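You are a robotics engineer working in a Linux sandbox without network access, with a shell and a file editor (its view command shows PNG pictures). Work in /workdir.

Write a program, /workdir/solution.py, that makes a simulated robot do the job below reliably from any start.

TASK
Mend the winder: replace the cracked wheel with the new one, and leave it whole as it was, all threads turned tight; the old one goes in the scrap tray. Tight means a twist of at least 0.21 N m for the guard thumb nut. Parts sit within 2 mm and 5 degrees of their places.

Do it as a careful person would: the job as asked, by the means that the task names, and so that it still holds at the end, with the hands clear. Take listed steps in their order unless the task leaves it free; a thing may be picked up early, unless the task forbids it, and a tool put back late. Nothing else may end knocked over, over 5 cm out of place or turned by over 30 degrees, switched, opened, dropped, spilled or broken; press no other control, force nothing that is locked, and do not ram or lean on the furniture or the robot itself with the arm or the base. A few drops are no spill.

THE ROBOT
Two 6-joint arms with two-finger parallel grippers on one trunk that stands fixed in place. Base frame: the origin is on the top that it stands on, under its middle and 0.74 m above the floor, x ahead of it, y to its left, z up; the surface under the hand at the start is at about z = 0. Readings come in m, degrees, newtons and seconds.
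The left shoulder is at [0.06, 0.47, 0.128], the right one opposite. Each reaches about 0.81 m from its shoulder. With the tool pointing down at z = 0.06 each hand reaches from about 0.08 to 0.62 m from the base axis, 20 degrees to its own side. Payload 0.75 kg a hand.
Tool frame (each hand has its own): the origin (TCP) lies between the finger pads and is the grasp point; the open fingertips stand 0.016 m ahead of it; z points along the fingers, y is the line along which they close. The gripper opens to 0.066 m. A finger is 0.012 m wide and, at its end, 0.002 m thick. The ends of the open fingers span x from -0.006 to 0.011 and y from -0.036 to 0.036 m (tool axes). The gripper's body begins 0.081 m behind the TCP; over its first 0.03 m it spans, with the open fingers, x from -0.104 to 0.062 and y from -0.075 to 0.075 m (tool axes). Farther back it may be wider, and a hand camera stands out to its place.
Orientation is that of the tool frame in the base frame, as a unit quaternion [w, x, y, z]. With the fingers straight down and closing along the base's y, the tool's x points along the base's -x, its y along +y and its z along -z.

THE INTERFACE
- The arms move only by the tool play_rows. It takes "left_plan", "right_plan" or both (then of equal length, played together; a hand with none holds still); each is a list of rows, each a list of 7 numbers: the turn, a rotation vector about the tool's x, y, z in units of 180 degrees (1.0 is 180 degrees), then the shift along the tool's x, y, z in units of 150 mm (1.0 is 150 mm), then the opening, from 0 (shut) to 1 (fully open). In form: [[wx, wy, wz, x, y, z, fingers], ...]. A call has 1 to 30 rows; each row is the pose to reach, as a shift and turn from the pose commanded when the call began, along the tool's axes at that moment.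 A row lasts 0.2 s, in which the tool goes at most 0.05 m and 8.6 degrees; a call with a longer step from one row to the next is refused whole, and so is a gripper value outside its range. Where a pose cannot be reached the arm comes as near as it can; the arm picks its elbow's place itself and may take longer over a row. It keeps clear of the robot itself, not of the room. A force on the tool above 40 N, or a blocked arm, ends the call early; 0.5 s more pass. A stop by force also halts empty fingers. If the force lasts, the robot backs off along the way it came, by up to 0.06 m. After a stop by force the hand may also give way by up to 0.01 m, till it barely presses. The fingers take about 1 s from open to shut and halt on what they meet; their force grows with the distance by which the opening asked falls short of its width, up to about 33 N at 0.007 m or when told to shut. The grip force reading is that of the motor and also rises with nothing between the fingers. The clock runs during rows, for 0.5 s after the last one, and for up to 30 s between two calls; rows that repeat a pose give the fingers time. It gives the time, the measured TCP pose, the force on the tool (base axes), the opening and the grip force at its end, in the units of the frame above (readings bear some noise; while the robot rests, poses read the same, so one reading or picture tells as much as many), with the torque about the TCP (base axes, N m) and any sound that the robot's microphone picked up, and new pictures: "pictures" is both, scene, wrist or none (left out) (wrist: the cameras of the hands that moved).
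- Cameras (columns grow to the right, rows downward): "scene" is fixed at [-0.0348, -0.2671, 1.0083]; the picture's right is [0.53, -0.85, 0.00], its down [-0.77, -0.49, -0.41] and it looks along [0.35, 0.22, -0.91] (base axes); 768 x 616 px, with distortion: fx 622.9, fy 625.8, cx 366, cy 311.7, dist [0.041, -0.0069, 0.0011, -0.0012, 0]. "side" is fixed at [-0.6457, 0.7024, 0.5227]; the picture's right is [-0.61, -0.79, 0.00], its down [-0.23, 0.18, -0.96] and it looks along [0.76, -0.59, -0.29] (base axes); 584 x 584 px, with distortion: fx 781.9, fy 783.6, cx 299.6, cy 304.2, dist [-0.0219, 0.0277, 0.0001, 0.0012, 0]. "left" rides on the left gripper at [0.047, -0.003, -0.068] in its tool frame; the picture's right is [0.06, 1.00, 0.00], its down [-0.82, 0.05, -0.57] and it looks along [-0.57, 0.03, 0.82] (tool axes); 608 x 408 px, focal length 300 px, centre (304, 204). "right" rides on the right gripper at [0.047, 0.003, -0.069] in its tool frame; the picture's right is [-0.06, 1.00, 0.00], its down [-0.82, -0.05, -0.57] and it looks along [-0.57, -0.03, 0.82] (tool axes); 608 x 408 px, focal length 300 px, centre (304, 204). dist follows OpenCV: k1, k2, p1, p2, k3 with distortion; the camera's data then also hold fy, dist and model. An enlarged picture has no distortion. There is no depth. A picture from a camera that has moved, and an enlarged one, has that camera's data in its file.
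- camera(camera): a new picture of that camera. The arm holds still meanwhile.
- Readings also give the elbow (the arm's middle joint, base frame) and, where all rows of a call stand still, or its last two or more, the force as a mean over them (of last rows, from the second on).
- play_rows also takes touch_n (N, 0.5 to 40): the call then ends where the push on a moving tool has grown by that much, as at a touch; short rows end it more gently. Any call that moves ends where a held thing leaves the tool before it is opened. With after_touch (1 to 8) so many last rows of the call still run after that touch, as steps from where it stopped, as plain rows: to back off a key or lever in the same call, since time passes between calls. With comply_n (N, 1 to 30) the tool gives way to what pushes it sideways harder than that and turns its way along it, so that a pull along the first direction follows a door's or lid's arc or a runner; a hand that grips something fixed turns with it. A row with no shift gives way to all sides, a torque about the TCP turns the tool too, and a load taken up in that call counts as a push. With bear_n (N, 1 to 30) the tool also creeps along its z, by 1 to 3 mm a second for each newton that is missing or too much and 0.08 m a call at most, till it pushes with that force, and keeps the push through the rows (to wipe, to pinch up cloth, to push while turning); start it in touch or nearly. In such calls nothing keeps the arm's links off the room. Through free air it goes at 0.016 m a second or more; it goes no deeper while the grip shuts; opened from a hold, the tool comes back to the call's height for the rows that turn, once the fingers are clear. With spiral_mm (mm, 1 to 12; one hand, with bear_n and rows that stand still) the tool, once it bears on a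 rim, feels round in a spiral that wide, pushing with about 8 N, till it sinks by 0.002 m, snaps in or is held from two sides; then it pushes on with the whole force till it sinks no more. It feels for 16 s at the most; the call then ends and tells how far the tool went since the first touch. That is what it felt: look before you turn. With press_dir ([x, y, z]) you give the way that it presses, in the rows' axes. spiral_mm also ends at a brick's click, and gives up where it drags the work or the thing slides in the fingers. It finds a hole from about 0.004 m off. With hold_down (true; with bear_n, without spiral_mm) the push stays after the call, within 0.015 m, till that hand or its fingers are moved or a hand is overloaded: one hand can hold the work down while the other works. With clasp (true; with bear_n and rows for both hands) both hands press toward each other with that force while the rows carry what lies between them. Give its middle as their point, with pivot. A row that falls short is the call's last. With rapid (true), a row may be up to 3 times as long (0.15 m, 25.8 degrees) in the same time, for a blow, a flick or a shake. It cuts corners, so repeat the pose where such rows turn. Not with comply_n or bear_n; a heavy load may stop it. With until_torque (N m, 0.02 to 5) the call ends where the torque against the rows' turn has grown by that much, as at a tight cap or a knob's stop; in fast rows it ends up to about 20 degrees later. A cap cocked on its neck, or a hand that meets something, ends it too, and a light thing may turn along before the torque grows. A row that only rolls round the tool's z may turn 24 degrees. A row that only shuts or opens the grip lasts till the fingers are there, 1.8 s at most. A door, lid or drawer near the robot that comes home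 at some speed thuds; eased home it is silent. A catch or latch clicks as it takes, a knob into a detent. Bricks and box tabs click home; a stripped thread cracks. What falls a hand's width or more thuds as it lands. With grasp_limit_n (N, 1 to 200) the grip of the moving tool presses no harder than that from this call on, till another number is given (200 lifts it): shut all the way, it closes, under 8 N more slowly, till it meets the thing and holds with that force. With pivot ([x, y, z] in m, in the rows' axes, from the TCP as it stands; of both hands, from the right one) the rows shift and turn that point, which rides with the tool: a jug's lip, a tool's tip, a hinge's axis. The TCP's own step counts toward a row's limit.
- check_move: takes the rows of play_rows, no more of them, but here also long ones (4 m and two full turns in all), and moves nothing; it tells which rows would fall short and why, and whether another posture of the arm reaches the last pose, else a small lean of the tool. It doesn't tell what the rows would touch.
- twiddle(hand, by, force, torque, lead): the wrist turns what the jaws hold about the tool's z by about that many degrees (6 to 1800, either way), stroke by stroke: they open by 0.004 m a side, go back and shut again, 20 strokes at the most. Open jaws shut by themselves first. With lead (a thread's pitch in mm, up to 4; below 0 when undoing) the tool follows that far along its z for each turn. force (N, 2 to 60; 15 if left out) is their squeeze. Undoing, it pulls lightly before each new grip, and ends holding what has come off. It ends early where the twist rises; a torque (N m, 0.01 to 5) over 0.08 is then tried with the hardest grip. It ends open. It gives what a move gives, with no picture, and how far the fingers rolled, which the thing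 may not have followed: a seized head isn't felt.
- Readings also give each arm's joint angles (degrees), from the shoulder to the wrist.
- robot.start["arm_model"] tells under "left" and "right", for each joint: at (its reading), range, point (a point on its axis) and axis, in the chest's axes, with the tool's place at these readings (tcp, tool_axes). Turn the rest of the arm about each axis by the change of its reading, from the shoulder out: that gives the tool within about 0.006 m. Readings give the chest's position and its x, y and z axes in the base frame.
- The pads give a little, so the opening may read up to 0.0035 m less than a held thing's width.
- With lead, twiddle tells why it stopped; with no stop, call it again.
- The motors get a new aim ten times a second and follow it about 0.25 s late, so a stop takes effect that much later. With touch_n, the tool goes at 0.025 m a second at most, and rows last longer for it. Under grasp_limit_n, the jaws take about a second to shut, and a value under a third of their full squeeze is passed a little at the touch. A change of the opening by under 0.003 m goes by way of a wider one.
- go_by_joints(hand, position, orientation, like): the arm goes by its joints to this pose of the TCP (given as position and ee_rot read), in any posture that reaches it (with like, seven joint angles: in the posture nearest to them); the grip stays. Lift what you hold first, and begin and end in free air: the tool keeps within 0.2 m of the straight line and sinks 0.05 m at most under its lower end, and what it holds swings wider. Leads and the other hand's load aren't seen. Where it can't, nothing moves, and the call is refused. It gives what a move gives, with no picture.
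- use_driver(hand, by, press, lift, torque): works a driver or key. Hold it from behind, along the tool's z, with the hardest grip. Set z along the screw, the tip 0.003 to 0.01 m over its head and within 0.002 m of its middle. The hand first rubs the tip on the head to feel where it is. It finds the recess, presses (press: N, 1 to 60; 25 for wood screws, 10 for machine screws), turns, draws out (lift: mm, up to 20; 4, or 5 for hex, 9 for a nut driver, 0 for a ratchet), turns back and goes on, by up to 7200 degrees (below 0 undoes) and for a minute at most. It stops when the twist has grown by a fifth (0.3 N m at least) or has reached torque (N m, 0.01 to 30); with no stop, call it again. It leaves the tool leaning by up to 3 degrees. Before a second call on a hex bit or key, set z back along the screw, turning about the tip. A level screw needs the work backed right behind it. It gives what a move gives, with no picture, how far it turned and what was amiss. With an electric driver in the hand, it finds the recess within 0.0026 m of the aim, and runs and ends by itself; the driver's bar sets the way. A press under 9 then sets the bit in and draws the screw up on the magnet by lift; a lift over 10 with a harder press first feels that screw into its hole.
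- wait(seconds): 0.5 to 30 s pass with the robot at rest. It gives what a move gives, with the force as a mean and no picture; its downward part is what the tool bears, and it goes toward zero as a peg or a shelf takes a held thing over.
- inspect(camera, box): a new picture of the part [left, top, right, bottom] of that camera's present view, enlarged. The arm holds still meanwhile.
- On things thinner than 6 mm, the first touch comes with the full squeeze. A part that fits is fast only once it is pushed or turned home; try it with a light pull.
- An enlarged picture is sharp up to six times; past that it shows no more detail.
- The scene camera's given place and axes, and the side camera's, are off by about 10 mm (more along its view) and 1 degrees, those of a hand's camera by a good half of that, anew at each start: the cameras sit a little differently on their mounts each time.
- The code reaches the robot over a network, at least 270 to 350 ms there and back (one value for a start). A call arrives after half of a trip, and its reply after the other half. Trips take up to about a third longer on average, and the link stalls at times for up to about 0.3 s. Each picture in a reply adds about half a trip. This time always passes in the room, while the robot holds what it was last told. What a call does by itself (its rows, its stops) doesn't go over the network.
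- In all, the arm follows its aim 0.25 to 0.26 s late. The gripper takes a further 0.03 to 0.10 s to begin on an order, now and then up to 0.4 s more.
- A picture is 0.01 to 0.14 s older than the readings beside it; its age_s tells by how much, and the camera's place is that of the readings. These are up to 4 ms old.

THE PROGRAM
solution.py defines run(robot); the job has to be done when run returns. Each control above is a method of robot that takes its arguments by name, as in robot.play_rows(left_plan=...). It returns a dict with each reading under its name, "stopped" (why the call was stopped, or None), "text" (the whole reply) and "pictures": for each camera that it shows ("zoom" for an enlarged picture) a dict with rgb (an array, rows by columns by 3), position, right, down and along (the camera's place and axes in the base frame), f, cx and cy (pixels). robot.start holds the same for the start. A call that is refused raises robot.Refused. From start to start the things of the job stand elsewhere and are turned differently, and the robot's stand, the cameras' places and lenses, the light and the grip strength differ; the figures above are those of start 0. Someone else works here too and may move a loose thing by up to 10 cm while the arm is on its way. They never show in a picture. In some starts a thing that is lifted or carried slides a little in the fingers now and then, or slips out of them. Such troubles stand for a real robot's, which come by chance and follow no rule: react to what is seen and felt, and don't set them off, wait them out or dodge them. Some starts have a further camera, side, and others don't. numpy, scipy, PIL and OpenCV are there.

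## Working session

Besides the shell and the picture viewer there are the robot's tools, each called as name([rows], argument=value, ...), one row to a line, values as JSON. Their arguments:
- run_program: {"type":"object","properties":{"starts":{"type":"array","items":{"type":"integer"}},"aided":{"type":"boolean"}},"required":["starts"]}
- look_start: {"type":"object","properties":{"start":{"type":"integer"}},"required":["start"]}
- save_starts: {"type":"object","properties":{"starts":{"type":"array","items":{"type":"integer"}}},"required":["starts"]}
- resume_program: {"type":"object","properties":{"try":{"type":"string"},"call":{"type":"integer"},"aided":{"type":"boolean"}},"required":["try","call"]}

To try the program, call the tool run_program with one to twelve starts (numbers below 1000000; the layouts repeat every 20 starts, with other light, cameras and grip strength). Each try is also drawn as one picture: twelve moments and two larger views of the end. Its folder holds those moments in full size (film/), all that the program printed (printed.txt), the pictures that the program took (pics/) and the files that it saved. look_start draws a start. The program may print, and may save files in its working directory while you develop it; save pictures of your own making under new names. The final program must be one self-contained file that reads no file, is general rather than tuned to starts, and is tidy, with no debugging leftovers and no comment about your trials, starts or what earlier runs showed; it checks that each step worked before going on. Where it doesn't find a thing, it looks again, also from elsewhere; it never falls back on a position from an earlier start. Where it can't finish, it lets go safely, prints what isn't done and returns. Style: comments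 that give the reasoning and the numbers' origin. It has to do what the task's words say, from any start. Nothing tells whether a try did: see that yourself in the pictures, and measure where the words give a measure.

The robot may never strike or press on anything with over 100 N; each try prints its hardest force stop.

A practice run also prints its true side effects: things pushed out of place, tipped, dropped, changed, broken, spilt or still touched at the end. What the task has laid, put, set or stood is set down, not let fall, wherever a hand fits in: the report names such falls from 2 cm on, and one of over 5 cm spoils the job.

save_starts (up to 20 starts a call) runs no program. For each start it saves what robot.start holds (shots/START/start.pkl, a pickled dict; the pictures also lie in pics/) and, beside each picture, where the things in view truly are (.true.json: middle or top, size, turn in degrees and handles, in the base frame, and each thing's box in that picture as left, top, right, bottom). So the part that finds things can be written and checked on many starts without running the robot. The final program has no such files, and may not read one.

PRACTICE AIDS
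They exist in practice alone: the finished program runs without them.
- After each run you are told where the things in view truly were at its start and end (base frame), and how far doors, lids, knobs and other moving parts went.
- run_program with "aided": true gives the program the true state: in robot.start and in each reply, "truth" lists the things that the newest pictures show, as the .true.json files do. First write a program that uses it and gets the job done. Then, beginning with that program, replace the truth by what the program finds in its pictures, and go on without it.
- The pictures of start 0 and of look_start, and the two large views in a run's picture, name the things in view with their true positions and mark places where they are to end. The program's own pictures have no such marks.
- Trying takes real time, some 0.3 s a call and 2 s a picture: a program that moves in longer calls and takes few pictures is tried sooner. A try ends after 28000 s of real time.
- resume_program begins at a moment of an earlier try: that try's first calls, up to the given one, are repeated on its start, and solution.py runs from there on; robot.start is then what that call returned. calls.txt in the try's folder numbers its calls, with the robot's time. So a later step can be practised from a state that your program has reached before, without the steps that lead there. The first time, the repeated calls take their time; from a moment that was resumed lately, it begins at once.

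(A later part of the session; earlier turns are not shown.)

```bash
cd /workdir; cat runs/008*/printed.txt | cut -c1-190 | grep -v '^glide\|^back\|^shut.*open 0.028' | head -120
```

```text
cal True [ 47.6  -4.  -71.1]
sight n 5 share 0.88 moved [-3.9 -2.5  0.6] [-2.43  0.74  1.19] E [-3.9 -2.5  0.6] [-1.89 -1.69  1.19] tool [ -3.4  -0.3 170.8]
sight n 7 share 0.92 moved [ 0.1 -0.1 -0.8] [0.16 0.1  0.15] E [-3.8 -2.7 -0.2] [-1.89 -1.5   1.34] tool [  1.    1.1 129.9]
settle   n 15 t 17.0 err [ 0.6  0.8 -1. ] [ 0.2 -0.2  0.5] aim-read [-0.8  0.5 -3. ] F [1.4, -2.4, 1.4] M [0.1, 0.07, 0.0] open 0.0398 0.1 
settle   n 16 t 18.2 err [-0.8  0.2 -1.3] [ 0.1  0.2 -0.1] aim-read [-0.   0.2 -1.7] F [-2.1, 3.0, -0.4] M [-0.11, -0.13, 0.01] open 0.0398 0.1 
settle   n 17 t 19.2 err [-1.1  0.7 -1.4] [0.2 0.3 0. ] aim-read [ 1.  -0.5 -0.3] F [-2.1, 2.0, 0.4] M [-0.02, 0.01, -0.01] open 0.0398 0.1 
fix      n 19 t 22.6 err [-0.2  1.  -1.1] [0.4 0.2 0. ] aim-read [ 0.4 -2.   0.5] F [-2.0, 2.9, -0.6] M [0.08, 0.1, 0.01] open 0.0398 0.0 
turned   n 21 t 27.5 err [-0.3  0.5 -1.2] [ 0.2  0.5 -0. ] aim-read [ 0.5 -1.5  0.6] F [-3.6, 6.4, 0.9] M [-0.19, 0.17, -0.04] open 0.0283 33.3 
   truth {'name': 'guard thumb nut', 'centre': [0.295, 0.08, 0.081], 'size': [0.029, 0.029, 0.015], 'yaw': -141.0, 'tilt': 0, 'foot_top_z': [0.073, 0.088]}
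fix      n 25 t 34.8 err [ 0.6 -0.5 -0.9] [-0.1  0.2 -0. ] aim-read [-1.  -0.2  1.2] F [-0.4, -0.6, 1.0] M [0.14, 0.07, 0.01] open 0.04 0.1 
shut     n 26 t 36.0 err [ 0.5 -0.3 -0.9] [0.  0.2 0. ] aim-read [-0.9 -0.4  1.2] F [-1.4, 2.2, 0.3] M [-0.17, -0.09, 0.03] open 0.029 32.9 
turned   n 27 t 39.6 err [ 0.1 -1.  -1.3] [-0.   0.2  0. ] aim-read [-0.5  0.3  1.7] F [2.0, -1.7, -1.6] M [0.11, 0.29, -0.03] open 0.0286 33.0 
fix      n 30 t 46.4 err [ 0.2 -0.7 -1.1] [ 0.   0.1 -0. ] aim-read [-1.   0.6  2.6] F [1.8, -3.1, 0.3] M [0.11, 0.03, -0.04] open 0.0403 0.0 
shut     n 31 t 47.7 err [ 0.6 -0.5 -1.3] [0.  0.1 0. ] aim-read [-1.4  0.4  2.8] F [2.8, -4.8, 0.7] M [0.19, 0.09, 0.02] open 0.029 33.3 
turned   n 32 t 51.3 err [ 0.  -0.8 -1.7] [-0.1  0.2  0. ] aim-read [-0.8  0.7  3.2] F [0.8, -2.2, -3.8] M [-0.08, 0.28, -0.02] open 0.029 32.8 
fix      n 35 t 58.0 err [ 0.2  0.  -1.5] [ 0.2  0.1 -0. ] aim-read [-1.3 -0.3  4.5] F [-0.1, -0.2, -1.3] M [-0.06, -0.1, 0.0] open 0.0397 0.0 
turned   n 37 t 62.9 err [-0.3 -0.2 -1.5] [-0.   0.2 -0. ] aim-read [-0.8 -0.1  4.5] F [0.3, -0.5, -0.5] M [-0.16, 0.22, -0.02] open 0.0283 32.8 
   truth {'name': 'guard thumb nut', 'centre': [0.295, 0.08, 0.084], 'size': [0.029, 0.029, 0.015], 'yaw': 65.0, 'tilt': 0, 'foot_top_z': [0.076, 0.091]}
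fix      n 41 t 69.3 err [ 0.1  0.3 -1. ] [ 0.2  0.1 -0. ] aim-read [-1.4 -0.8  5.1] F [0.1, -0.4, -2.0] M [-0.06, -0.04, 0.01] open 0.0403 0.2 
turned   n 43 t 74.1 err [-0.2 -0.1 -1.1] [0.  0.2 0. ] aim-read [-1.1 -0.5  5.1] F [5.0, -7.4, 0.4] M [0.14, 0.29, -0.04] open 0.0281 33.2 
shut     n 46 t 81.0 err [ 0.1 -0.2 -0.6] [-0.  -0.1  0. ] aim-read [-1.4 -0.4  4.6] F [2.4, -1.5, 0.7] M [-0.05, 0.0, 0.05] open 0.0291 33.5 
turned   n 47 t 84.7 err [-0.1 -0.1 -0.6] [ 0.1 -0.   0. ] aim-read [-1.2 -0.5  4.7] F [1.0, -1.3, -1.0] M [0.03, 0.19, -0.04] open 0.0291 33.9 
turned   n 51 t 94.5 err [-0.2  0.  -0.2] [ 0.1 -0.   0. ] aim-read [-1.1 -0.6  4.3] F [0.0, -0.2, -3.5] M [0.04, 0.04, -0.03] open 0.0288 33.3 
   truth {'name': 'guard thumb nut', 'centre': [0.295, 0.08, 0.087], 'size': [0.029, 0.029, 0.015], 'yaw': -89.0, 'tilt': 0, 'foot_top_z': [0.079, 0.094]}
turned   n 56 t 104.7 err [-0.5  0.1 -0. ] [ 0.1 -0.  -0. ] aim-read [-0.8 -0.8  4.1] F [1.5, -0.7, 0.2] M [0.09, 0.02, -0.01] open 0.0283 33.1 
shut     n 59 t 111.0 err [ 0.1 -0.3 -0.1] [-0.2 -0.3 -0. ] aim-read [-1.4 -0.4  4.2] F [3.3, -3.2, -0.5] M [0.04, 0.04, -0.01] open 0.029 33.3 
turned   n 60 t 114.6 err [-0.5 -0.4  0.3] [-0.  -0.1 -0. ] aim-read [-0.9 -0.3  3.8] F [1.1, -2.9, -0.1] M [0.11, 0.04, 0.02] open 0.029 33.0 
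turned   n 64 t 124.5 err [-0.4  0.1  0.3] [0.1 0.  0. ] aim-read [-1.  -0.8  3.7] F [0.1, -1.3, 0.3] M [0.07, 0.0, 0.0] open 0.0288 33.0 
   truth {'name': 'guard thumb nut', 'centre': [0.295, 0.08, 0.087], 'size': [0.029, 0.029, 0.015], 'yaw': 122.0, 'tilt': 0, 'foot_top_z': [0.079, 0.094]}
shut     n 68 t 131.1 err [ 0.3 -0.4  0.9] [-0.2 -0.1  0. ] aim-read [-1.7 -0.3  3.1] F [2.7, -3.6, 1.2] M [0.1, 0.08, -0.01] open 0.0279 32.8 
turned   n 69 t 134.7 err [-0.2 -0.4  0.6] [-0.2 -0.1  0. ] aim-read [-1.2 -0.4  3.5] F [2.5, -2.2, -0.5] M [0.08, 0.02, 0.04] open 0.0279 33.0 
pull     n 70 t 136.2 err [-0.3 -0.3  6.9] [0.3 0.1 0. ] aim-read [-1.1 -0.5  9.2] F [1.4, -1.4, -5.4] M [-0.16, -0.11, -0.04] open 0.0279 32.8 
   truth {'name': 'guard thumb nut', 'centre': [0.295, 0.081, 0.094], 'size': [0.029, 0.029, 0.015], 'yaw': 72.0, 'tilt': 1, 'foot_top_z': [0.087, 0.102]} 67.51600742340088
settle   n 84 t 152.6 err [ 0.8 -0.6  1.5] [-0.2  0.3  0.2] aim-read [-1.1  2.7 -4. ] F [-0.3, 0.4, 9.7] M [0.04, 0.09, 0.02] open 0.0278 32.4 
press    n 85 t 153.7 err [ 0.8 -0.6  5.4] [-0.3  0.1  0.2] aim-read [-1.1  2.7 -6.9] F [-1.6, 2.6, 16.6] M [0.16, 0.17, 0.0] open 0.0278 33.0 
press    n 86 t 154.7 err [ 0.9 -0.7  5.1] [-0.5  0.1  0.4] aim-read [-1.2  2.8 -9.6] F [-2.3, 5.2, 21.4] M [0.19, 0.16, 0.05] open 0.0278 32.6 
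press    n 87 t 155.7 err [ 1.  -1.1  4.1] [-0.8 -0.2  0.4] aim-read [ -1.3   3.2 -11.6] F [-2.4, 5.8, 22.0] M [0.22, 0.1, 0.04] open 0.0279 33.7 
press    n 88 t 156.9 err [ 1.9 -1.5  1.9] [-1.  -0.3  0.4] aim-read [ -2.2   3.6 -12.4] F [-2.1, 6.1, 22.6] M [0.21, 0.13, 0.07] open 0.0282 33.3 
ease     n 89 t 157.9 err [ 2.  -1.5  1.7] [-1.  -0.3  0.4] aim-read [-2.3  3.6 -7.2] F [-2.1, 4.2, 11.5] M [-0.12, -0.05, 0.04] open 0.028 33.1 
let go   n 90 t 159.2 err [ 1.1 -0.1 -2.5] [-0.3  0.   0.2] aim-read [-1.4  2.2 -3. ] F [-0.4, -2.2, 0.7] M [0.13, 0.07, 0.01] open 0.0428 0.0 
   truth {'name': 'guard thumb nut', 'centre': [0.197, 0.148, 0.008], 'size': [0.029, 0.029, 0.015], 'yaw': -58.0, 'tilt': 0, 'foot_top_z': [0.0, 0.015]}
sight n 97 share 0.92 moved [-0.2 -0.3 -0.3] [-0.06 -0.01 -0.01] E [-4.  -3.  -0.5] [-1.91 -1.56  1.33] tool [ -1.2  -1.3 131.7]
settle   n 106 t 176.4 err [-0.1  0.   0.2] [-0.3  0.   0. ] aim-read [ 0.9  2.6 -4.1] F [0.9, -2.0, 2.2] M [0.12, 0.05, 0.01] open 0.0659 0.0 
sight n 107 share 0.76 moved [0.2 0.4 0.7] [ 0.14 -0.13  0.25] E [-3.8 -2.6  0.2] [-1.71 -1.51  1.58] tool [ 0.1  0.4 74.9]
shut     n 109 t 179.4 err [0.3 0.7 0.5] [-0.1 -0.1  0.3] aim-read [ 0.7  2.3 -3.7] F [-0.3, -0.6, 3.2] M [-0.09, 0.04, -0.02] open 0.0554 32.7 
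lift     n 112 t 181.7 err [-0.4  0.7 -5. ] [ 0.6  0.3 -0.1] aim-read [1.1 1.6 1.3] F [-1.1, 1.4, -2.8] M [-0.11, -0.11, 0.0] open 0.0554 32.8 
sight n 113 share 0.73 moved [0.2 0.2 0.4] [-0.04  0.15 -0.06] E [-3.6 -2.4  0.5] [-1.87 -1.47  1.53] tool [-0.2  0.9 80.3]
   truth {'name': 'wheel guard', 'centre': [0.295, 0.081, 0.065], 'size': [0.056, 0.056, 0.026], 'yaw': -91.0, 'tilt': 1, 'foot_top_z': [0.051, 0.078]}
lift     n 114 t 183.8 err [  0.    1.1 -12.1] [1.3 0.6 0. ] aim-read [ 1.1  0.5 13.4] F [3.0, -5.3, -5.7] M [-0.11, -0.1, 0.01] open 0.0554 32.6 
sight n 115 share 0.69 moved [-0.1 -0.3 -0.1] [-0.02  0.04  0.  ] E [-3.7 -2.7  0.4] [-1.91 -1.46  1.53] tool [-0.1  0.8 87.8]
   truth {'name': 'wheel guard', 'centre': [0.295, 0.081, 0.072], 'size': [0.056, 0.056, 0.026], 'yaw': -90.0, 'tilt': 1, 'foot_top_z': [0.058, 0.086]}
lift     n 116 t 186.1 err [-0.5  1.8  0.6] [0.5 0.1 0.2] aim-read [ 1.6 -1.3 12.8] F [0.5, -0.9, -3.4] M [-0.15, -0.09, 0.0] open 0.0554 32.9 
sight n 117 share 0.66 moved [-0.1 -0.1 -0.1] [-0.03  0.04 -0.12] E [-3.7 -2.7  0.3] [-1.96 -1.46  1.41] tool [ -0.5   1.8 115.5]
   truth {'name': 'wheel guard', 'centre': [0.294, 0.082, 0.1], 'size': [0.056, 0.056, 0.026], 'yaw': -90.0, 'tilt': 1, 'foot_top_z': [0.087, 0.114]}
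lift     n 118 t 188.1 err [ 0.4 -0.   0.6] [0.1 0.  0.2] aim-read [ 1.2 -1.2 12.2] F [-0.3, -0.7, -3.3] M [-0.13, -0.06, -0.02] open 0.0554 32.7 
sight n 119 share 0.66 moved [0.3 0.4 0.2] [-0.05  0.   -0.08] E [-3.4 -2.4  0.5] [-1.99 -1.51  1.34] tool [  0.7   0.3 130.8]
   truth {'name': 'wheel guard', 'centre': [0.295, 0.08, 0.115], 'size': [0.056, 0.056, 0.026], 'yaw': -90.0, 'tilt': 0, 'foot_top_z': [0.102, 0.129]}
settle   n 127 t 198.4 err [ 0.3 -0.7  0.4] [-0.   0.2  0. ] aim-read [-1.5  2.8 -4.5] F [-0.2, -0.2, 2.3] M [0.12, 0.07, 0.03] open 0.0554 32.8 
press    n 128 t 199.4 err [-0.2  0.   1.3] [-0.1  0.1 -0.1] aim-read [-1.   2.1 -4.4] F [-1.0, -1.5, 4.6] M [0.1, 0.12, 0.03] open 0.0554 32.4 
press    n 129 t 200.6 err [ 0.6 -0.9  1.3] [-0.2 -0.1 -0.3] aim-read [-1.8  3.  -7.4] F [-1.4, 3.0, 18.8] M [-0.15, 0.57, -0.07] open 0.0554 33.1 
press    n 130 t 201.6 err [ 1.2 -2.4  0.9] [-0.6 -0.5 -0.6] aim-read [ -2.4   4.5 -10. ] F [-3.4, 5.3, 23.8] M [-0.15, 0.55, -0.13] open 0.0554 32.7 
press    n 131 t 202.8 err [ 2.  -3.6  0.6] [-0.8 -0.9  0. ] aim-read [ -3.2   5.7 -12.7] F [-4.9, 6.5, 35.6] M [0.32, 0.28, 0.04] open 0.0554 32.3 
ease     n 132 t 203.8 err [ 2.1 -3.6  0.6] [-0.8 -0.9  0. ] aim-read [-3.3  5.7 -7.7] F [0.0, 0.8, 17.1] M [-0.15, -0.04, 0.04] open 0.0554 32.5 
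let go   n 133 t 205.1 err [ 0.6 -0.9 -2.8] [-0.1 -0.4  0. ] aim-read [-1.8  3.  -4.3] F [1.2, -1.2, 1.7] M [-0.07, -0.05, -0.04] open 0.0656 0.1 
   truth {'name': 'wheel guard', 'centre': [0.197, 0.236, 0.013], 'size': [0.056, 0.056, 0.026], 'yaw': -90.0, 'tilt': 0, 'foot_top_z': [0.0, 0.026]}
sight n 140 share 0.89 moved [-0.3 -0.1 -1.1] [ 0.05 -0.04 -0.08] E [-3.7 -2.5 -0.6] [-1.93 -1.48  1.25] tool [ -1.3  -2.3 128.7]
{'new wheel': {'name': 'new wheel', 'centre': [0.298, 0.292, 0.007], 'size': [0.038, 0.038, 0.013], 'yaw': 17.0, 'tilt': 0, 'foot_top_z': [0.0, 0.013]}, 'wheel guard': {'name': 'wheel guard'
settle   n 153 t 225.7 err [-0.9 -0.2 -0.6] [ 0.2  0.2 -0.2] aim-read [-0.1  2.7 -3.3] F [0.6, -1.1, 1.5] M [0.08, 0.15, 0.02] open 0.0501 0.0 
settle   n 154 t 226.7 err [-0.9  1.2 -2.7] [0.2 0.2 0. ] aim-read [ 0.9  1.5 -0.6] F [1.8, -4.1, 1.1] M [0.1, 0.06, -0.01] open 0.0501 0.1 
settle   n 155 t 227.9 err [ 1.   2.2 -2.9] [0.3 0.  0. ] aim-read [-0.1 -0.7  2.4] F [0.4, 0.0, -1.0] M [-0.02, 0.02, 0.02] open 0.0501 0.0 
sight n 156 share 0.92 moved [ 0.  -0.1  1.4] [ 0.04 -0.17  0.38] E [-3.7 -2.6  0.7] [-1.76 -1.54  1.63] tool [ 1.   2.1 68.4]
shut     n 158 t 230.0 err [-0.8  1.2 -1.1] [ 0.3 -0.1  0.3] aim-read [1.7 0.2 1.9] F [-1.8, 0.7, 0.5] M [-0.15, -0.13, 0.01] open 0.0367 33.0 
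lift     n 161 t 232.3 err [-0.9  0.9 -7.7] [0.7 0.2 0.2] aim-read [ 2.6 -0.7  9.6] F [1.1, -2.8, -7.1] M [-0.18, -0.11, -0.02] open 0.0367 32.8 
sight n 162 share 0.94 moved [0.2 0.1 0. ] [-0.01  0.1   0.03] E [-3.5 -2.5  0.7] [-1.86 -1.5   1.66] tool [-0.7  1.  72.3]
   truth {'name': 'cracked wheel', 'centre': [0.295, 0.08, 0.061], 'size': [0.038, 0.038, 0.013], 'yaw': -93.0, 'tilt': 0, 'foot_top_z': [0.055, 0.068]}
lift     n 163 t 234.3 err [-0.   1.  -1.8] [0.4 0.5 0.1] aim-read [ 2.6 -1.6 11.3] F [2.4, -3.7, -2.1] M [0.0, 0.04, 0.02] open 0.0367 33.1 
sight n 164 share 0.81 moved [ 0.1 -0.2  0.6] [-0.11 -0.02 -0.13] E [-3.4 -2.7  1.4] [-1.9  -1.6   1.53] tool [ 0.1  0.8 88.9]
   truth {'name': 'cracked wheel', 'centre': [0.296, 0.08, 0.078], 'size': [0.038, 0.038, 0.013], 'yaw': -93.0, 'tilt': 0, 'foot_top_z': [0.071, 0.085]}
lift     n 165 t 236.1 err [ 0.3  0.4 -1. ] [0.3 0.4 0.1] aim-read [ 2.3 -2.  12.4] F [1.1, -1.2, -3.8] M [-0.15, -0.03, 0.02] open 0.0367 32.7 
sight n 166 share 0.79 moved [-0.3  0.1 -0.8] [ 0.11 -0.05 -0.07] E [-3.7 -2.5  0.5] [-1.8  -1.53  1.45] tool [ 0.   0.6 98.1]
   truth {'name': 'cracked wheel', 'centre': [0.296, 0.08, 0.087], 'size': [0.038, 0.038, 0.013], 'yaw': -93.0, 'tilt': 0, 'foot_top_z': [0.081, 0.094]}
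lift     n 167 t 238.4 err [ 2.3 -0.   0.4] [-0.1 -0.7  0. ] aim-read [-0. -2. 12.] F [0.6, 0.4, -3.3] M [-0.16, -0.04, -0.02] open 0.0367 33.4 
sight n 168 share 0.69 moved [ 0.  -0.4 -0.1] [-0.03  0.21 -0.04] E [-3.6 -2.9  0.4] [-1.99 -1.45  1.42] tool [  2.4  -0.4 120.3]
   truth {'name': 'cracked wheel', 'centre': [0.298, 0.079, 0.11], 'size': [0.038, 0.038, 0.013], 'yaw': -93.0, 'tilt': 1, 'foot_top_z': [0.103, 0.117]}
settle   n 177 t 248.5 err [-0.8  0.8  0.3] [-0.1  0.2 -0.2] aim-read [-0.7  1.  -4.8] F [-0.2, 0.0, 1.6] M [0.1, -0.04, -0.03] open 0.0367 33.3 
press    n 178 t 249.6 err [-0.8  0.4  1.5] [-0.1  0.2 -0.2] aim-read [-0.7  1.4 -5. ] F [-0.2, -1.8, 1.7] M [0.13, 0.04, -0.04] open 0.0367 33.1 
press    n 179 t 250.7 err [-0.6  0.3 -1.3] [-0.1  0.2 -0.3] aim-read [-0.9  1.5 -5.2] F [0.4, 0.0, 2.0] M [0.14, 0.04, -0.02] open 0.0367 32.8 
press    n 180 t 251.7 err [-0.9  0.5 -2.5] [-0.1  0.2 -0.3] aim-read [-0.6  1.3 -7. ] F [0.1, 0.3, 9.4] M [0.31, 0.12, 0.0] open 0.0367 33.1 
press    n 181 t 252.7 err [-0.9  0.4 -2.6] [-0.2  0.2 -0.3] aim-read [-0.6  1.4 -9.9] F [-2.0, 3.9, 16.8] M [0.47, 0.09, 0.02] open 0.0367 33.0 
ease     n 182 t 253.9 err [-0.8  0.2 -2.6] [-0.2  0.2 -0.3] aim-read [-0.7  1.6 -4.9] F [0.0, -0.9, 9.2] M [0.27, 0.07, 0.0] open 0.0367 33.5 
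let go   n 183 t 255.2 err [-0.8  0.4 -3. ] [-0.2  0.1 -0.3] aim-read [-0.7  1.4 -4.5] F [1.0, -1.9, 2.0] M [0.12, 0.1, 0.03] open 0.0521 0.1 
   truth {'name': 'cracked wheel', 'centre': [0.194, 0.06, 0.007], 'size': [0.038, 0.038, 0.013], 'yaw': -93.0, 'tilt': 0, 'foot_top_z': [0.0, 0.013]}
sight n 190 share 0.88 moved [-0.1  0.3 -0.5] [ 0.01 -0.06 -0.02] E [-3.7 -2.6 -0.1] [-1.94 -1.47  1.39] tool [  0.8  -1.2 119.5]
sight n 193 share 0.81 moved [-0.3  2.2 -0.3] [ 0.08  0.19 -0.66] E [-4.  -0.4 -0.4] [-2.07 -1.29  0.74] tool [-19.   13.6 118.7]
sight n 196 share 0.93 moved [ 4.7 -0.2  4.1] [-0.14 -0.12  1.44] E [ 0.7 -0.6  3.7] [-2.04 -1.5   2.17] tool [  9.3  22.1 129.9]
```

```bash
cd /workdir; ls; ls src dev; wc -l src/*.py dev/*.py; ls -d try* runs* 2>/dev/null; cat src/00_head.py src/10_geometry.py
```

```text
__pycache__
dev
pics
runs
shots
solution.py
src
start0
view
dev:
ba.py
base0.py
build.sh
exp1.py
exp2.py
exp_common.py
fing.py
fing2.py
geo0.py
he.py
hooks.py
lib.py
mont.py
pics.py
show_starts.py
vis0.py

src:
00_head.py
10_geometry.py
20_vision.py
30_things.py
40_arm.py
    7 src/00_head.py
   86 src/10_geometry.py
  182 src/20_vision.py
   70 src/30_things.py
  143 src/40_arm.py
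   75 dev/ba.py
   49 dev/base0.py
   19 dev/exp1.py
   58 dev/exp2.py
   22 dev/exp_common.py
   42 dev/fing.py
   23 dev/fing2.py
   20 dev/geo0.py
   16 dev/he.py
   23 dev/hooks.py
   22 dev/lib.py
   15 dev/mont.py
    9 dev/pics.py
   19 dev/show_starts.py
   72 dev/vis0.py
  972 total
runs
"""Mend the bobbin winder."""

import cv2
import numpy as np
from scipy.ndimage import gaussian_filter1d
from scipy.spatial.transform import Rotation

# ---------------------------------------------------------------- geometry

UP = np.array([0.0, 0.0, 1.0])
FINGERS_DOWN = np.diag([-1.0, 1.0, -1.0])


class Trouble(Exception):
    """A step that didn't work and that the step itself can't put right."""


def turn(rotvec):
    return Rotation.from_rotvec(rotvec).as_matrix()


def rotvec_of(axes):
    return Rotation.from_matrix(axes).as_rotvec()


def spin(degrees):
    return turn(UP * np.radians(degrees))


def unit(v):
    return v / np.maximum(np.linalg.norm(v, axis=-1, keepdims=True), 1e-12)


def across(v):
    """Length of the horizontal part."""
    return np.hypot(v[..., 0], v[..., 1])


def bearing(v):
    return np.degrees(np.arctan2(v[1], v[0]))


def wrap(degrees):
    return (degrees + 180) % 360 - 180


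def angle_between(a, b):
    return np.degrees(np.arccos(np.clip(unit(a) @ unit(b), -1, 1)))


def swing(a, b):
    """The smallest turn that takes direction a to direction b."""
    return turn(unit(np.cross(a, b)) * np.radians(angle_between(a, b)))


def at_height(p, z):
    return np.array([p[0], p[1], z])


def circle(radius, z=0.0, count=12):
    a = np.arange(count) * 2 * np.pi / count
    return np.c_[radius * np.cos(a), radius * np.sin(a), np.full(count, z)]


def grid(xs, ys, z=0.0):
    return np.array(np.meshgrid(xs, ys, z, indexing="ij")).reshape(3, -1).T


class Pose:
    """A frame: its origin p and its axes, the columns of R."""

    def __init__(self, p=(0, 0, 0), R=np.eye(3)):
        self.p, self.R = np.array(p, float), np.array(R, float)

    def __matmul__(self, other):
        return Pose(self.out(other.p), self.R @ other.R)

    def inverse(self):
        return Pose(-self.R.T @ self.p, self.R.T)

    def out(self, points):
        return np.asarray(points) @ self.R.T + self.p

    def into(self, points):
        return (np.asarray(points) - self.p) @ self.R

    def shifted(self, by):
        return Pose(self.p + by, self.R)


def pointing_down(p, yaw):
    return Pose(p, spin(yaw) @ FINGERS_DOWN)
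```

```bash
cd /workdir; cat src/20_vision.py src/30_things.py
```

```text
# ---------------------------------------------------------------- seeing
# A colour is a function of hue (degrees), saturation and brightness (0..255)
# that gives 0..1. The things' hues are: guard and spool 3, bench 30, wheel hub
# 43, winder body and paper 55 (pale), tray 218. The ramps leave room for a
# camera's colour cast, for shade and for the lamp's glare.


def ramp(x, zero, one):
    return np.clip((x - zero) / (one - zero), 0, 1)


def red(h, s, v):
    return ramp(abs(h - 1), 21, 13) * ramp(s, 0.12, 0.25) * ramp(v, 20, 35)


def wood(h, s, v):
    return ramp(h, 10, 18) * ramp(h, 52, 43) * ramp(s, 0.18, 0.32) * ramp(v, 25, 40)


def cream(h, s, v):
    return ramp(h, 28, 38) * ramp(h, 130, 100) * ramp(s, 0.46, 0.36) * ramp(v, 60, 90)


def paper(h, s, v):
    return ramp(s, 0.4, 0.3) * ramp(v, 80, 110)


def steel(h, s, v):
    return ramp(s, 0.32, 0.2) * ramp(v, 35, 50)


def yellow(h, s, v):
    return ramp(h, 30, 36) * ramp(h, 64, 56) * ramp(s, 0.35, 0.5) * ramp(v, 50, 70)


def black(h, s, v):
    return ramp(v * (1 + 2 * ramp(s, 0.25, 0.6)), 125, 85)


def blue(h, s, v):
    return ramp(abs(h - 218), 35, 20) * ramp(s, 0.15, 0.3)


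def but(colour):
    return lambda h, s, v: 1 - colour(h, s, v)


def hue_sat_val(rgb):
    h, s, v = cv2.split(cv2.cvtColor(rgb, cv2.COLOR_RGB2HSV))
    return (h + 60) % 360 - 60, s, v


class View:
    """A picture, freed of distortion, and the pose of the camera that took it."""

    def __init__(self, picture):
        rgb = picture["rgb"]
        self.focal = np.array([picture["f"], picture.get("fy", picture["f"])], float)
        self.middle = np.array([picture["cx"], picture["cy"]], float) - 0.5
        if np.any(picture.get("dist", 0)):
            lens = np.diag([*self.focal, 1.0])
            lens[:2, 2] = self.middle
            rgb = cv2.undistort(rgb, lens, np.array(picture["dist"], float))
        self.rgb = rgb.astype(np.float32)
        self.size = np.array(rgb.shape[1::-1])
        axes = np.c_[picture["right"], picture["down"], picture["along"]]
        self.pose = Pose(picture["position"], Rotation.from_matrix(axes).as_matrix())
        self.masked = np.zeros(rgb.shape[:2], np.uint8)

    def project(self, points):
        q = self.pose.into(points)
        return q[..., :2] / np.maximum(q[..., 2:], 1e-3) * self.focal + self.middle

    def pixels(self, uv):
        """Row and column of each image point, and whether it is in plain view."""
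        col, row = np.moveaxis(np.clip(np.rint(uv), 0, self.size - 1).astype(int), -1, 0)
        inside = np.all((uv > 3) & (uv < self.size - 4), axis=-1)
        return row, col, inside & (self.masked[row, col] == 0)

    def mask(self, points):
        """Leave out what lies behind this convex body."""
        uv = np.clip(self.project(points), -1e4, 1e4).astype(np.int32)
        cv2.fillConvexPoly(self.masked, cv2.convexHull(uv), 1)

    def scan(self, marks, spots, axes=np.eye(3)):
        """How well (0..1) a thing would match the picture at each of these spots.

        marks lists colours with the thing's points that must show them. Points
        out of view don't count, but a colour needs a third of its points in view.
        """
        hsv = hue_sat_val(cv2.blur(self.rgb, (2, 2)))
        score = np.ones(len(spots))
        for colour, points in marks:
            left = np.flatnonzero(score > 0.05)
            row, col, seen = self.pixels(self.project(spots[left, None] + points @ axes.T))
            hits = (colour(*hsv)[row, col] * seen).sum(1)
            score[left] *= hits / np.maximum(seen.sum(1), len(points) / 3)
        return score

    def edges(self, points, along, outward, inner, outer, reach):
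        """Seek the edge between two colours across an outline, up to reach pixels off.

        Gives the edge's image points, their normals, which were in view and which found.
        """
        uv = self.project(points)
        tangent = unit(self.project(points + 1e-4 * along) - uv)
        normal = tangent[:, ::-1] * [1, -1]
        normal *= np.sign(((self.project(points + 1e-4 * outward) - uv) * normal).sum(1))[:, None]
        beside = 5  # colours are judged this many half pixels off an edge, clear of its blur
        steps = np.arange(-2 * reach - beside, 2 * reach + beside + 1) / 2
        line = uv[:, None] + steps[:, None] * normal[:, None]
        profile = sum(cv2.remap(self.rgb, (line + k * tangent[:, None]).astype(np.float32), None,
                                cv2.INTER_LINEAR, borderMode=cv2.BORDER_REPLICATE)
                      for k in (-1, 0, 1)) / 3
        slope = np.linalg.norm(gaussian_filter1d(profile, 1.4, axis=1, order=1), axis=2)
        hsv = hue_sat_val(profile)
        match = np.roll(inner(*hsv), beside, 1) * np.roll(outer(*hsv), -beside, 1)
        peak = (slope >= np.roll(slope, 1, 1)) & (slope > np.roll(slope, -1, 1))
        score = slope * match * (peak & (match > 0.25)) * (1 - 0.5 * (steps / (reach + 1)) ** 2)
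        best = score[:, beside:-beside].argmax(1) + beside
        each = np.arange(len(best))
        # Blur mixes light, not grey levels: the true edge is where the light changes fastest.
        light = np.linalg.norm(gaussian_filter1d(profile ** 2.2, 1.4, axis=1, order=1), axis=2)
        top = best + light[each[:, None], best[:, None] + [-2, -1, 0, 1, 2]].argmax(1) - 2
        a, b, c = (light[each, top + k] for k in (-1, 0, 1))
        offset = steps[top] + np.clip(0.25 * (a - c) / np.minimum(a - 2 * b + c, -1e-6), -0.5, 0.5)
        edge = uv + offset[:, None] * normal
        seen = self.pixels(uv)[2]
        return edge, normal, seen, seen & self.pixels(edge)[2] & (score[each, best] > 1.0)

    def fit(self, outline, guess, shift_doubt, turn_doubt, reach=12):
        """Move a thing from its guessed pose till its outline lies on the picture's edges.

        outline(eye) lists, as seen from eye in the thing's frame, stretches of
        (points, along, outward, inner colour, outer colour). The doubts (m and
        degrees, for all or each axis) say how firmly the guess holds. Gives the
        pose and the share of the visible outline that was found in its place.
        """
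        doubt = np.r_[np.ones(3) * shift_doubt, np.ones(3) * np.radians(turn_doubt)]
        pose = guess
        for reach in [r for r in (reach, reach // 2, reach // 2, reach // 4) if r > 3] + [3, 3]:
            stretches = [s for s in outline(pose.into(self.pose.p)) if len(s[0])]
            points = np.vstack([s[0] for s in stretches])
            edge, normal, seen, found = map(np.concatenate, zip(*(
                self.edges(pose.out(p), t @ pose.R.T, n @ pose.R.T, inner, outer, reach)
                for p, t, n, inner, outer in stretches)))
            for leniency in np.geomspace(reach / 2, reach / 6, 5):
                world = pose.out(points)
                uv = self.project(world)
                miss = ((uv - edge) * normal).sum(1)
                gain = np.stack([((self.project(world + 1e-5 * axis) - uv) * normal).sum(1) / 1e-5
                                 for axis in np.eye(3)], 1)
                slopes = np.c_[gain, np.cross(world - pose.p, gain)] * doubt
                weight = found / (1 + (miss / leniency) ** 2) ** 2
                strayed = np.r_[pose.p - guess.p, rotvec_of(pose.R @ guess.R.T)] / doubt
                step = -doubt * np.linalg.solve((slopes.T * weight) @ slopes + np.eye(6),
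                                                slopes.T @ (weight * miss) + strayed)
                pose = Pose(pose.p + step[:3], turn(step[3:]) @ pose.R)
        return pose, (found & (abs(miss) < 1.2)).sum() / max(seen.sum(), 30)


def rim(radius, z, inner, outer, eye=None, middle=(0, 0), count=72):
    """Outline of a level circle; given eye, only its arc that stands against the background."""
    outward = circle(1.0, 0.0, count)
    points = radius * outward + [*middle, z]
    if eye is not None:
        free = ((eye - points) * outward).sum(1) < 0
        points, outward = points[free], outward[free]
    return points, np.cross(UP, outward), outward, inner, outer


def flank(start, end, radius, side, inner, outer, eye, count):
    """Outline, on the given side, of a round bar that runs from start to end."""
    start, end = np.array(start, float), np.array(end, float)
    along = unit(end - start)
    sight = eye - start - along * ((eye - start) @ along)
    sideways = unit(np.cross(along, sight))
    share = min(radius / np.linalg.norm(sight), 1.0)
    outward = unit(sight) * share + sideways * np.sign(sideways @ side) * np.sqrt(1 - share ** 2)
    return (np.linspace(start, end, count) + radius * outward,
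            np.tile(along, (count, 1)), np.tile(outward, (count, 1)), inner, outer)

# ---------------------------------------------------------------- the things
# Sizes are measured from enlarged pictures. The winder's frame lies on the
# bench under the spindle, with y toward the spool and x toward the leaflet.

BODY_X, BODY_Y, BODY_TOP, BODY_ROUNDING = (-0.0475, 0.0475), (-0.0798, 0.120), 0.0472, 0.009
SPOOL, SPOOL_RADIUS, SPOOL_TOP = (0.020, 0.0951), 0.0119, 0.0866
BOBBIN, BOBBIN_RADIUS, BOBBIN_TOP = (-0.020, -0.062), 0.0099, 0.0627
SPINDLE_TIP = 0.092


def winder_outline(eye):
    """The body's rounded upper edges, the spool and the bobbin."""
    r = BODY_ROUNDING
    (x0, x1), (y0, y1), z = np.add(BODY_X, (r, -r)), np.add(BODY_Y, (r, -r)), BODY_TOP - r
    stretches = []
    for start, end, side, count in (((x0, y0, z), (x0, y1, z), (-1, 0, 0), 50),
                                    ((x1, y0, z), (x1, y1, z), (1, 0, 0), 50),
                                    ((x0, y0, z), (x1, y0, z), (0, -1, 0), 25),
                                    ((x0, y1, z), (x1, y1, z), (0, 1, 0), 25)):
        if (eye - start) @ side < r:  # else the wall below this edge shows, and hides its outline
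            stretches.append(flank(start, end, r, side + 0.2 * UP, cream, wood, eye, count))
    sideways = np.cross(UP, eye - [*SPOOL, 0])
    if across(sideways) > 0.03:
        stretches += [flank((*SPOOL, 0.054), (*SPOOL, 0.084), SPOOL_RADIUS, side, red, but(red), eye, 10)
                      for side in (sideways, -sideways)]
    return stretches + [rim(SPOOL_RADIUS, SPOOL_TOP, red, but(red), eye, SPOOL, 36),
                        rim(BOBBIN_RADIUS, BOBBIN_TOP, steel, but(steel), eye, BOBBIN, 36)]


def border(xs, ys, z, grow):
    """Points round a rectangle that is grown by that much."""
    (x0, x1), (y0, y1) = np.add(xs, (-grow, grow)), np.add(ys, (-grow, grow))
    return np.vstack([grid((x0, x1), np.linspace(y0, y1, 9), z), grid(np.linspace(x0, x1, 6)[1:-1], (y0, y1), z)])


WINDER_MARKS = [(cream, border(BODY_X, BODY_Y, BODY_TOP, -0.007)),
                (but(cream), border(BODY_X, BODY_Y, 0.02, 0.012))]
SPOOL_MARK = (red, circle(0.008, SPOOL_TOP, 8) + [*SPOOL, 0])


class Part:
    """A round part of the stack. Its frame lies in the middle of its top face."""

    def __init__(self, name, radius, height, seat, marks, outline):
        self.name, self.radius, self.height = name, radius, height
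        self.seated_top = seat + height
        self.marks, self.outline = marks, outline
        self.pose = None  # where it was last seen or left

    def hull(self, margin=0.001):
        return np.vstack([circle(self.radius + margin, z, 24) for z in (margin, -self.height)])


def make_nut():
    return Part("thumb nut", 0.0155, 0.0145, 0.072,
                [(steel, np.vstack([circle(0.008), circle(0.0125)])), (but(steel), circle(0.0205, -0.004, 16))],
                lambda eye: [rim(0.0152, -0.0004, steel, but(steel))])


def make_guard():
    return Part("guard", 0.029, 0.026, 0.046,
                [(red, np.vstack([circle(0.021), circle(0.026)])), (but(red), circle(0.037, -0.008, 16))],
                lambda eye: [rim(0.029, -0.0005, red, but(red), eye if across(eye) > 0.059 else None, count=90)])


def make_wheel(name):
    return Part(name, 0.019, 0.013, 0.050,
                [(black, circle(0.016)), (yellow, circle(0.009)), (but(black), circle(0.027, -0.005, 16))],
                lambda eye: [rim(0.0127, 0.0, yellow, black), rim(0.019, -0.001, black, but(black), eye)])
```

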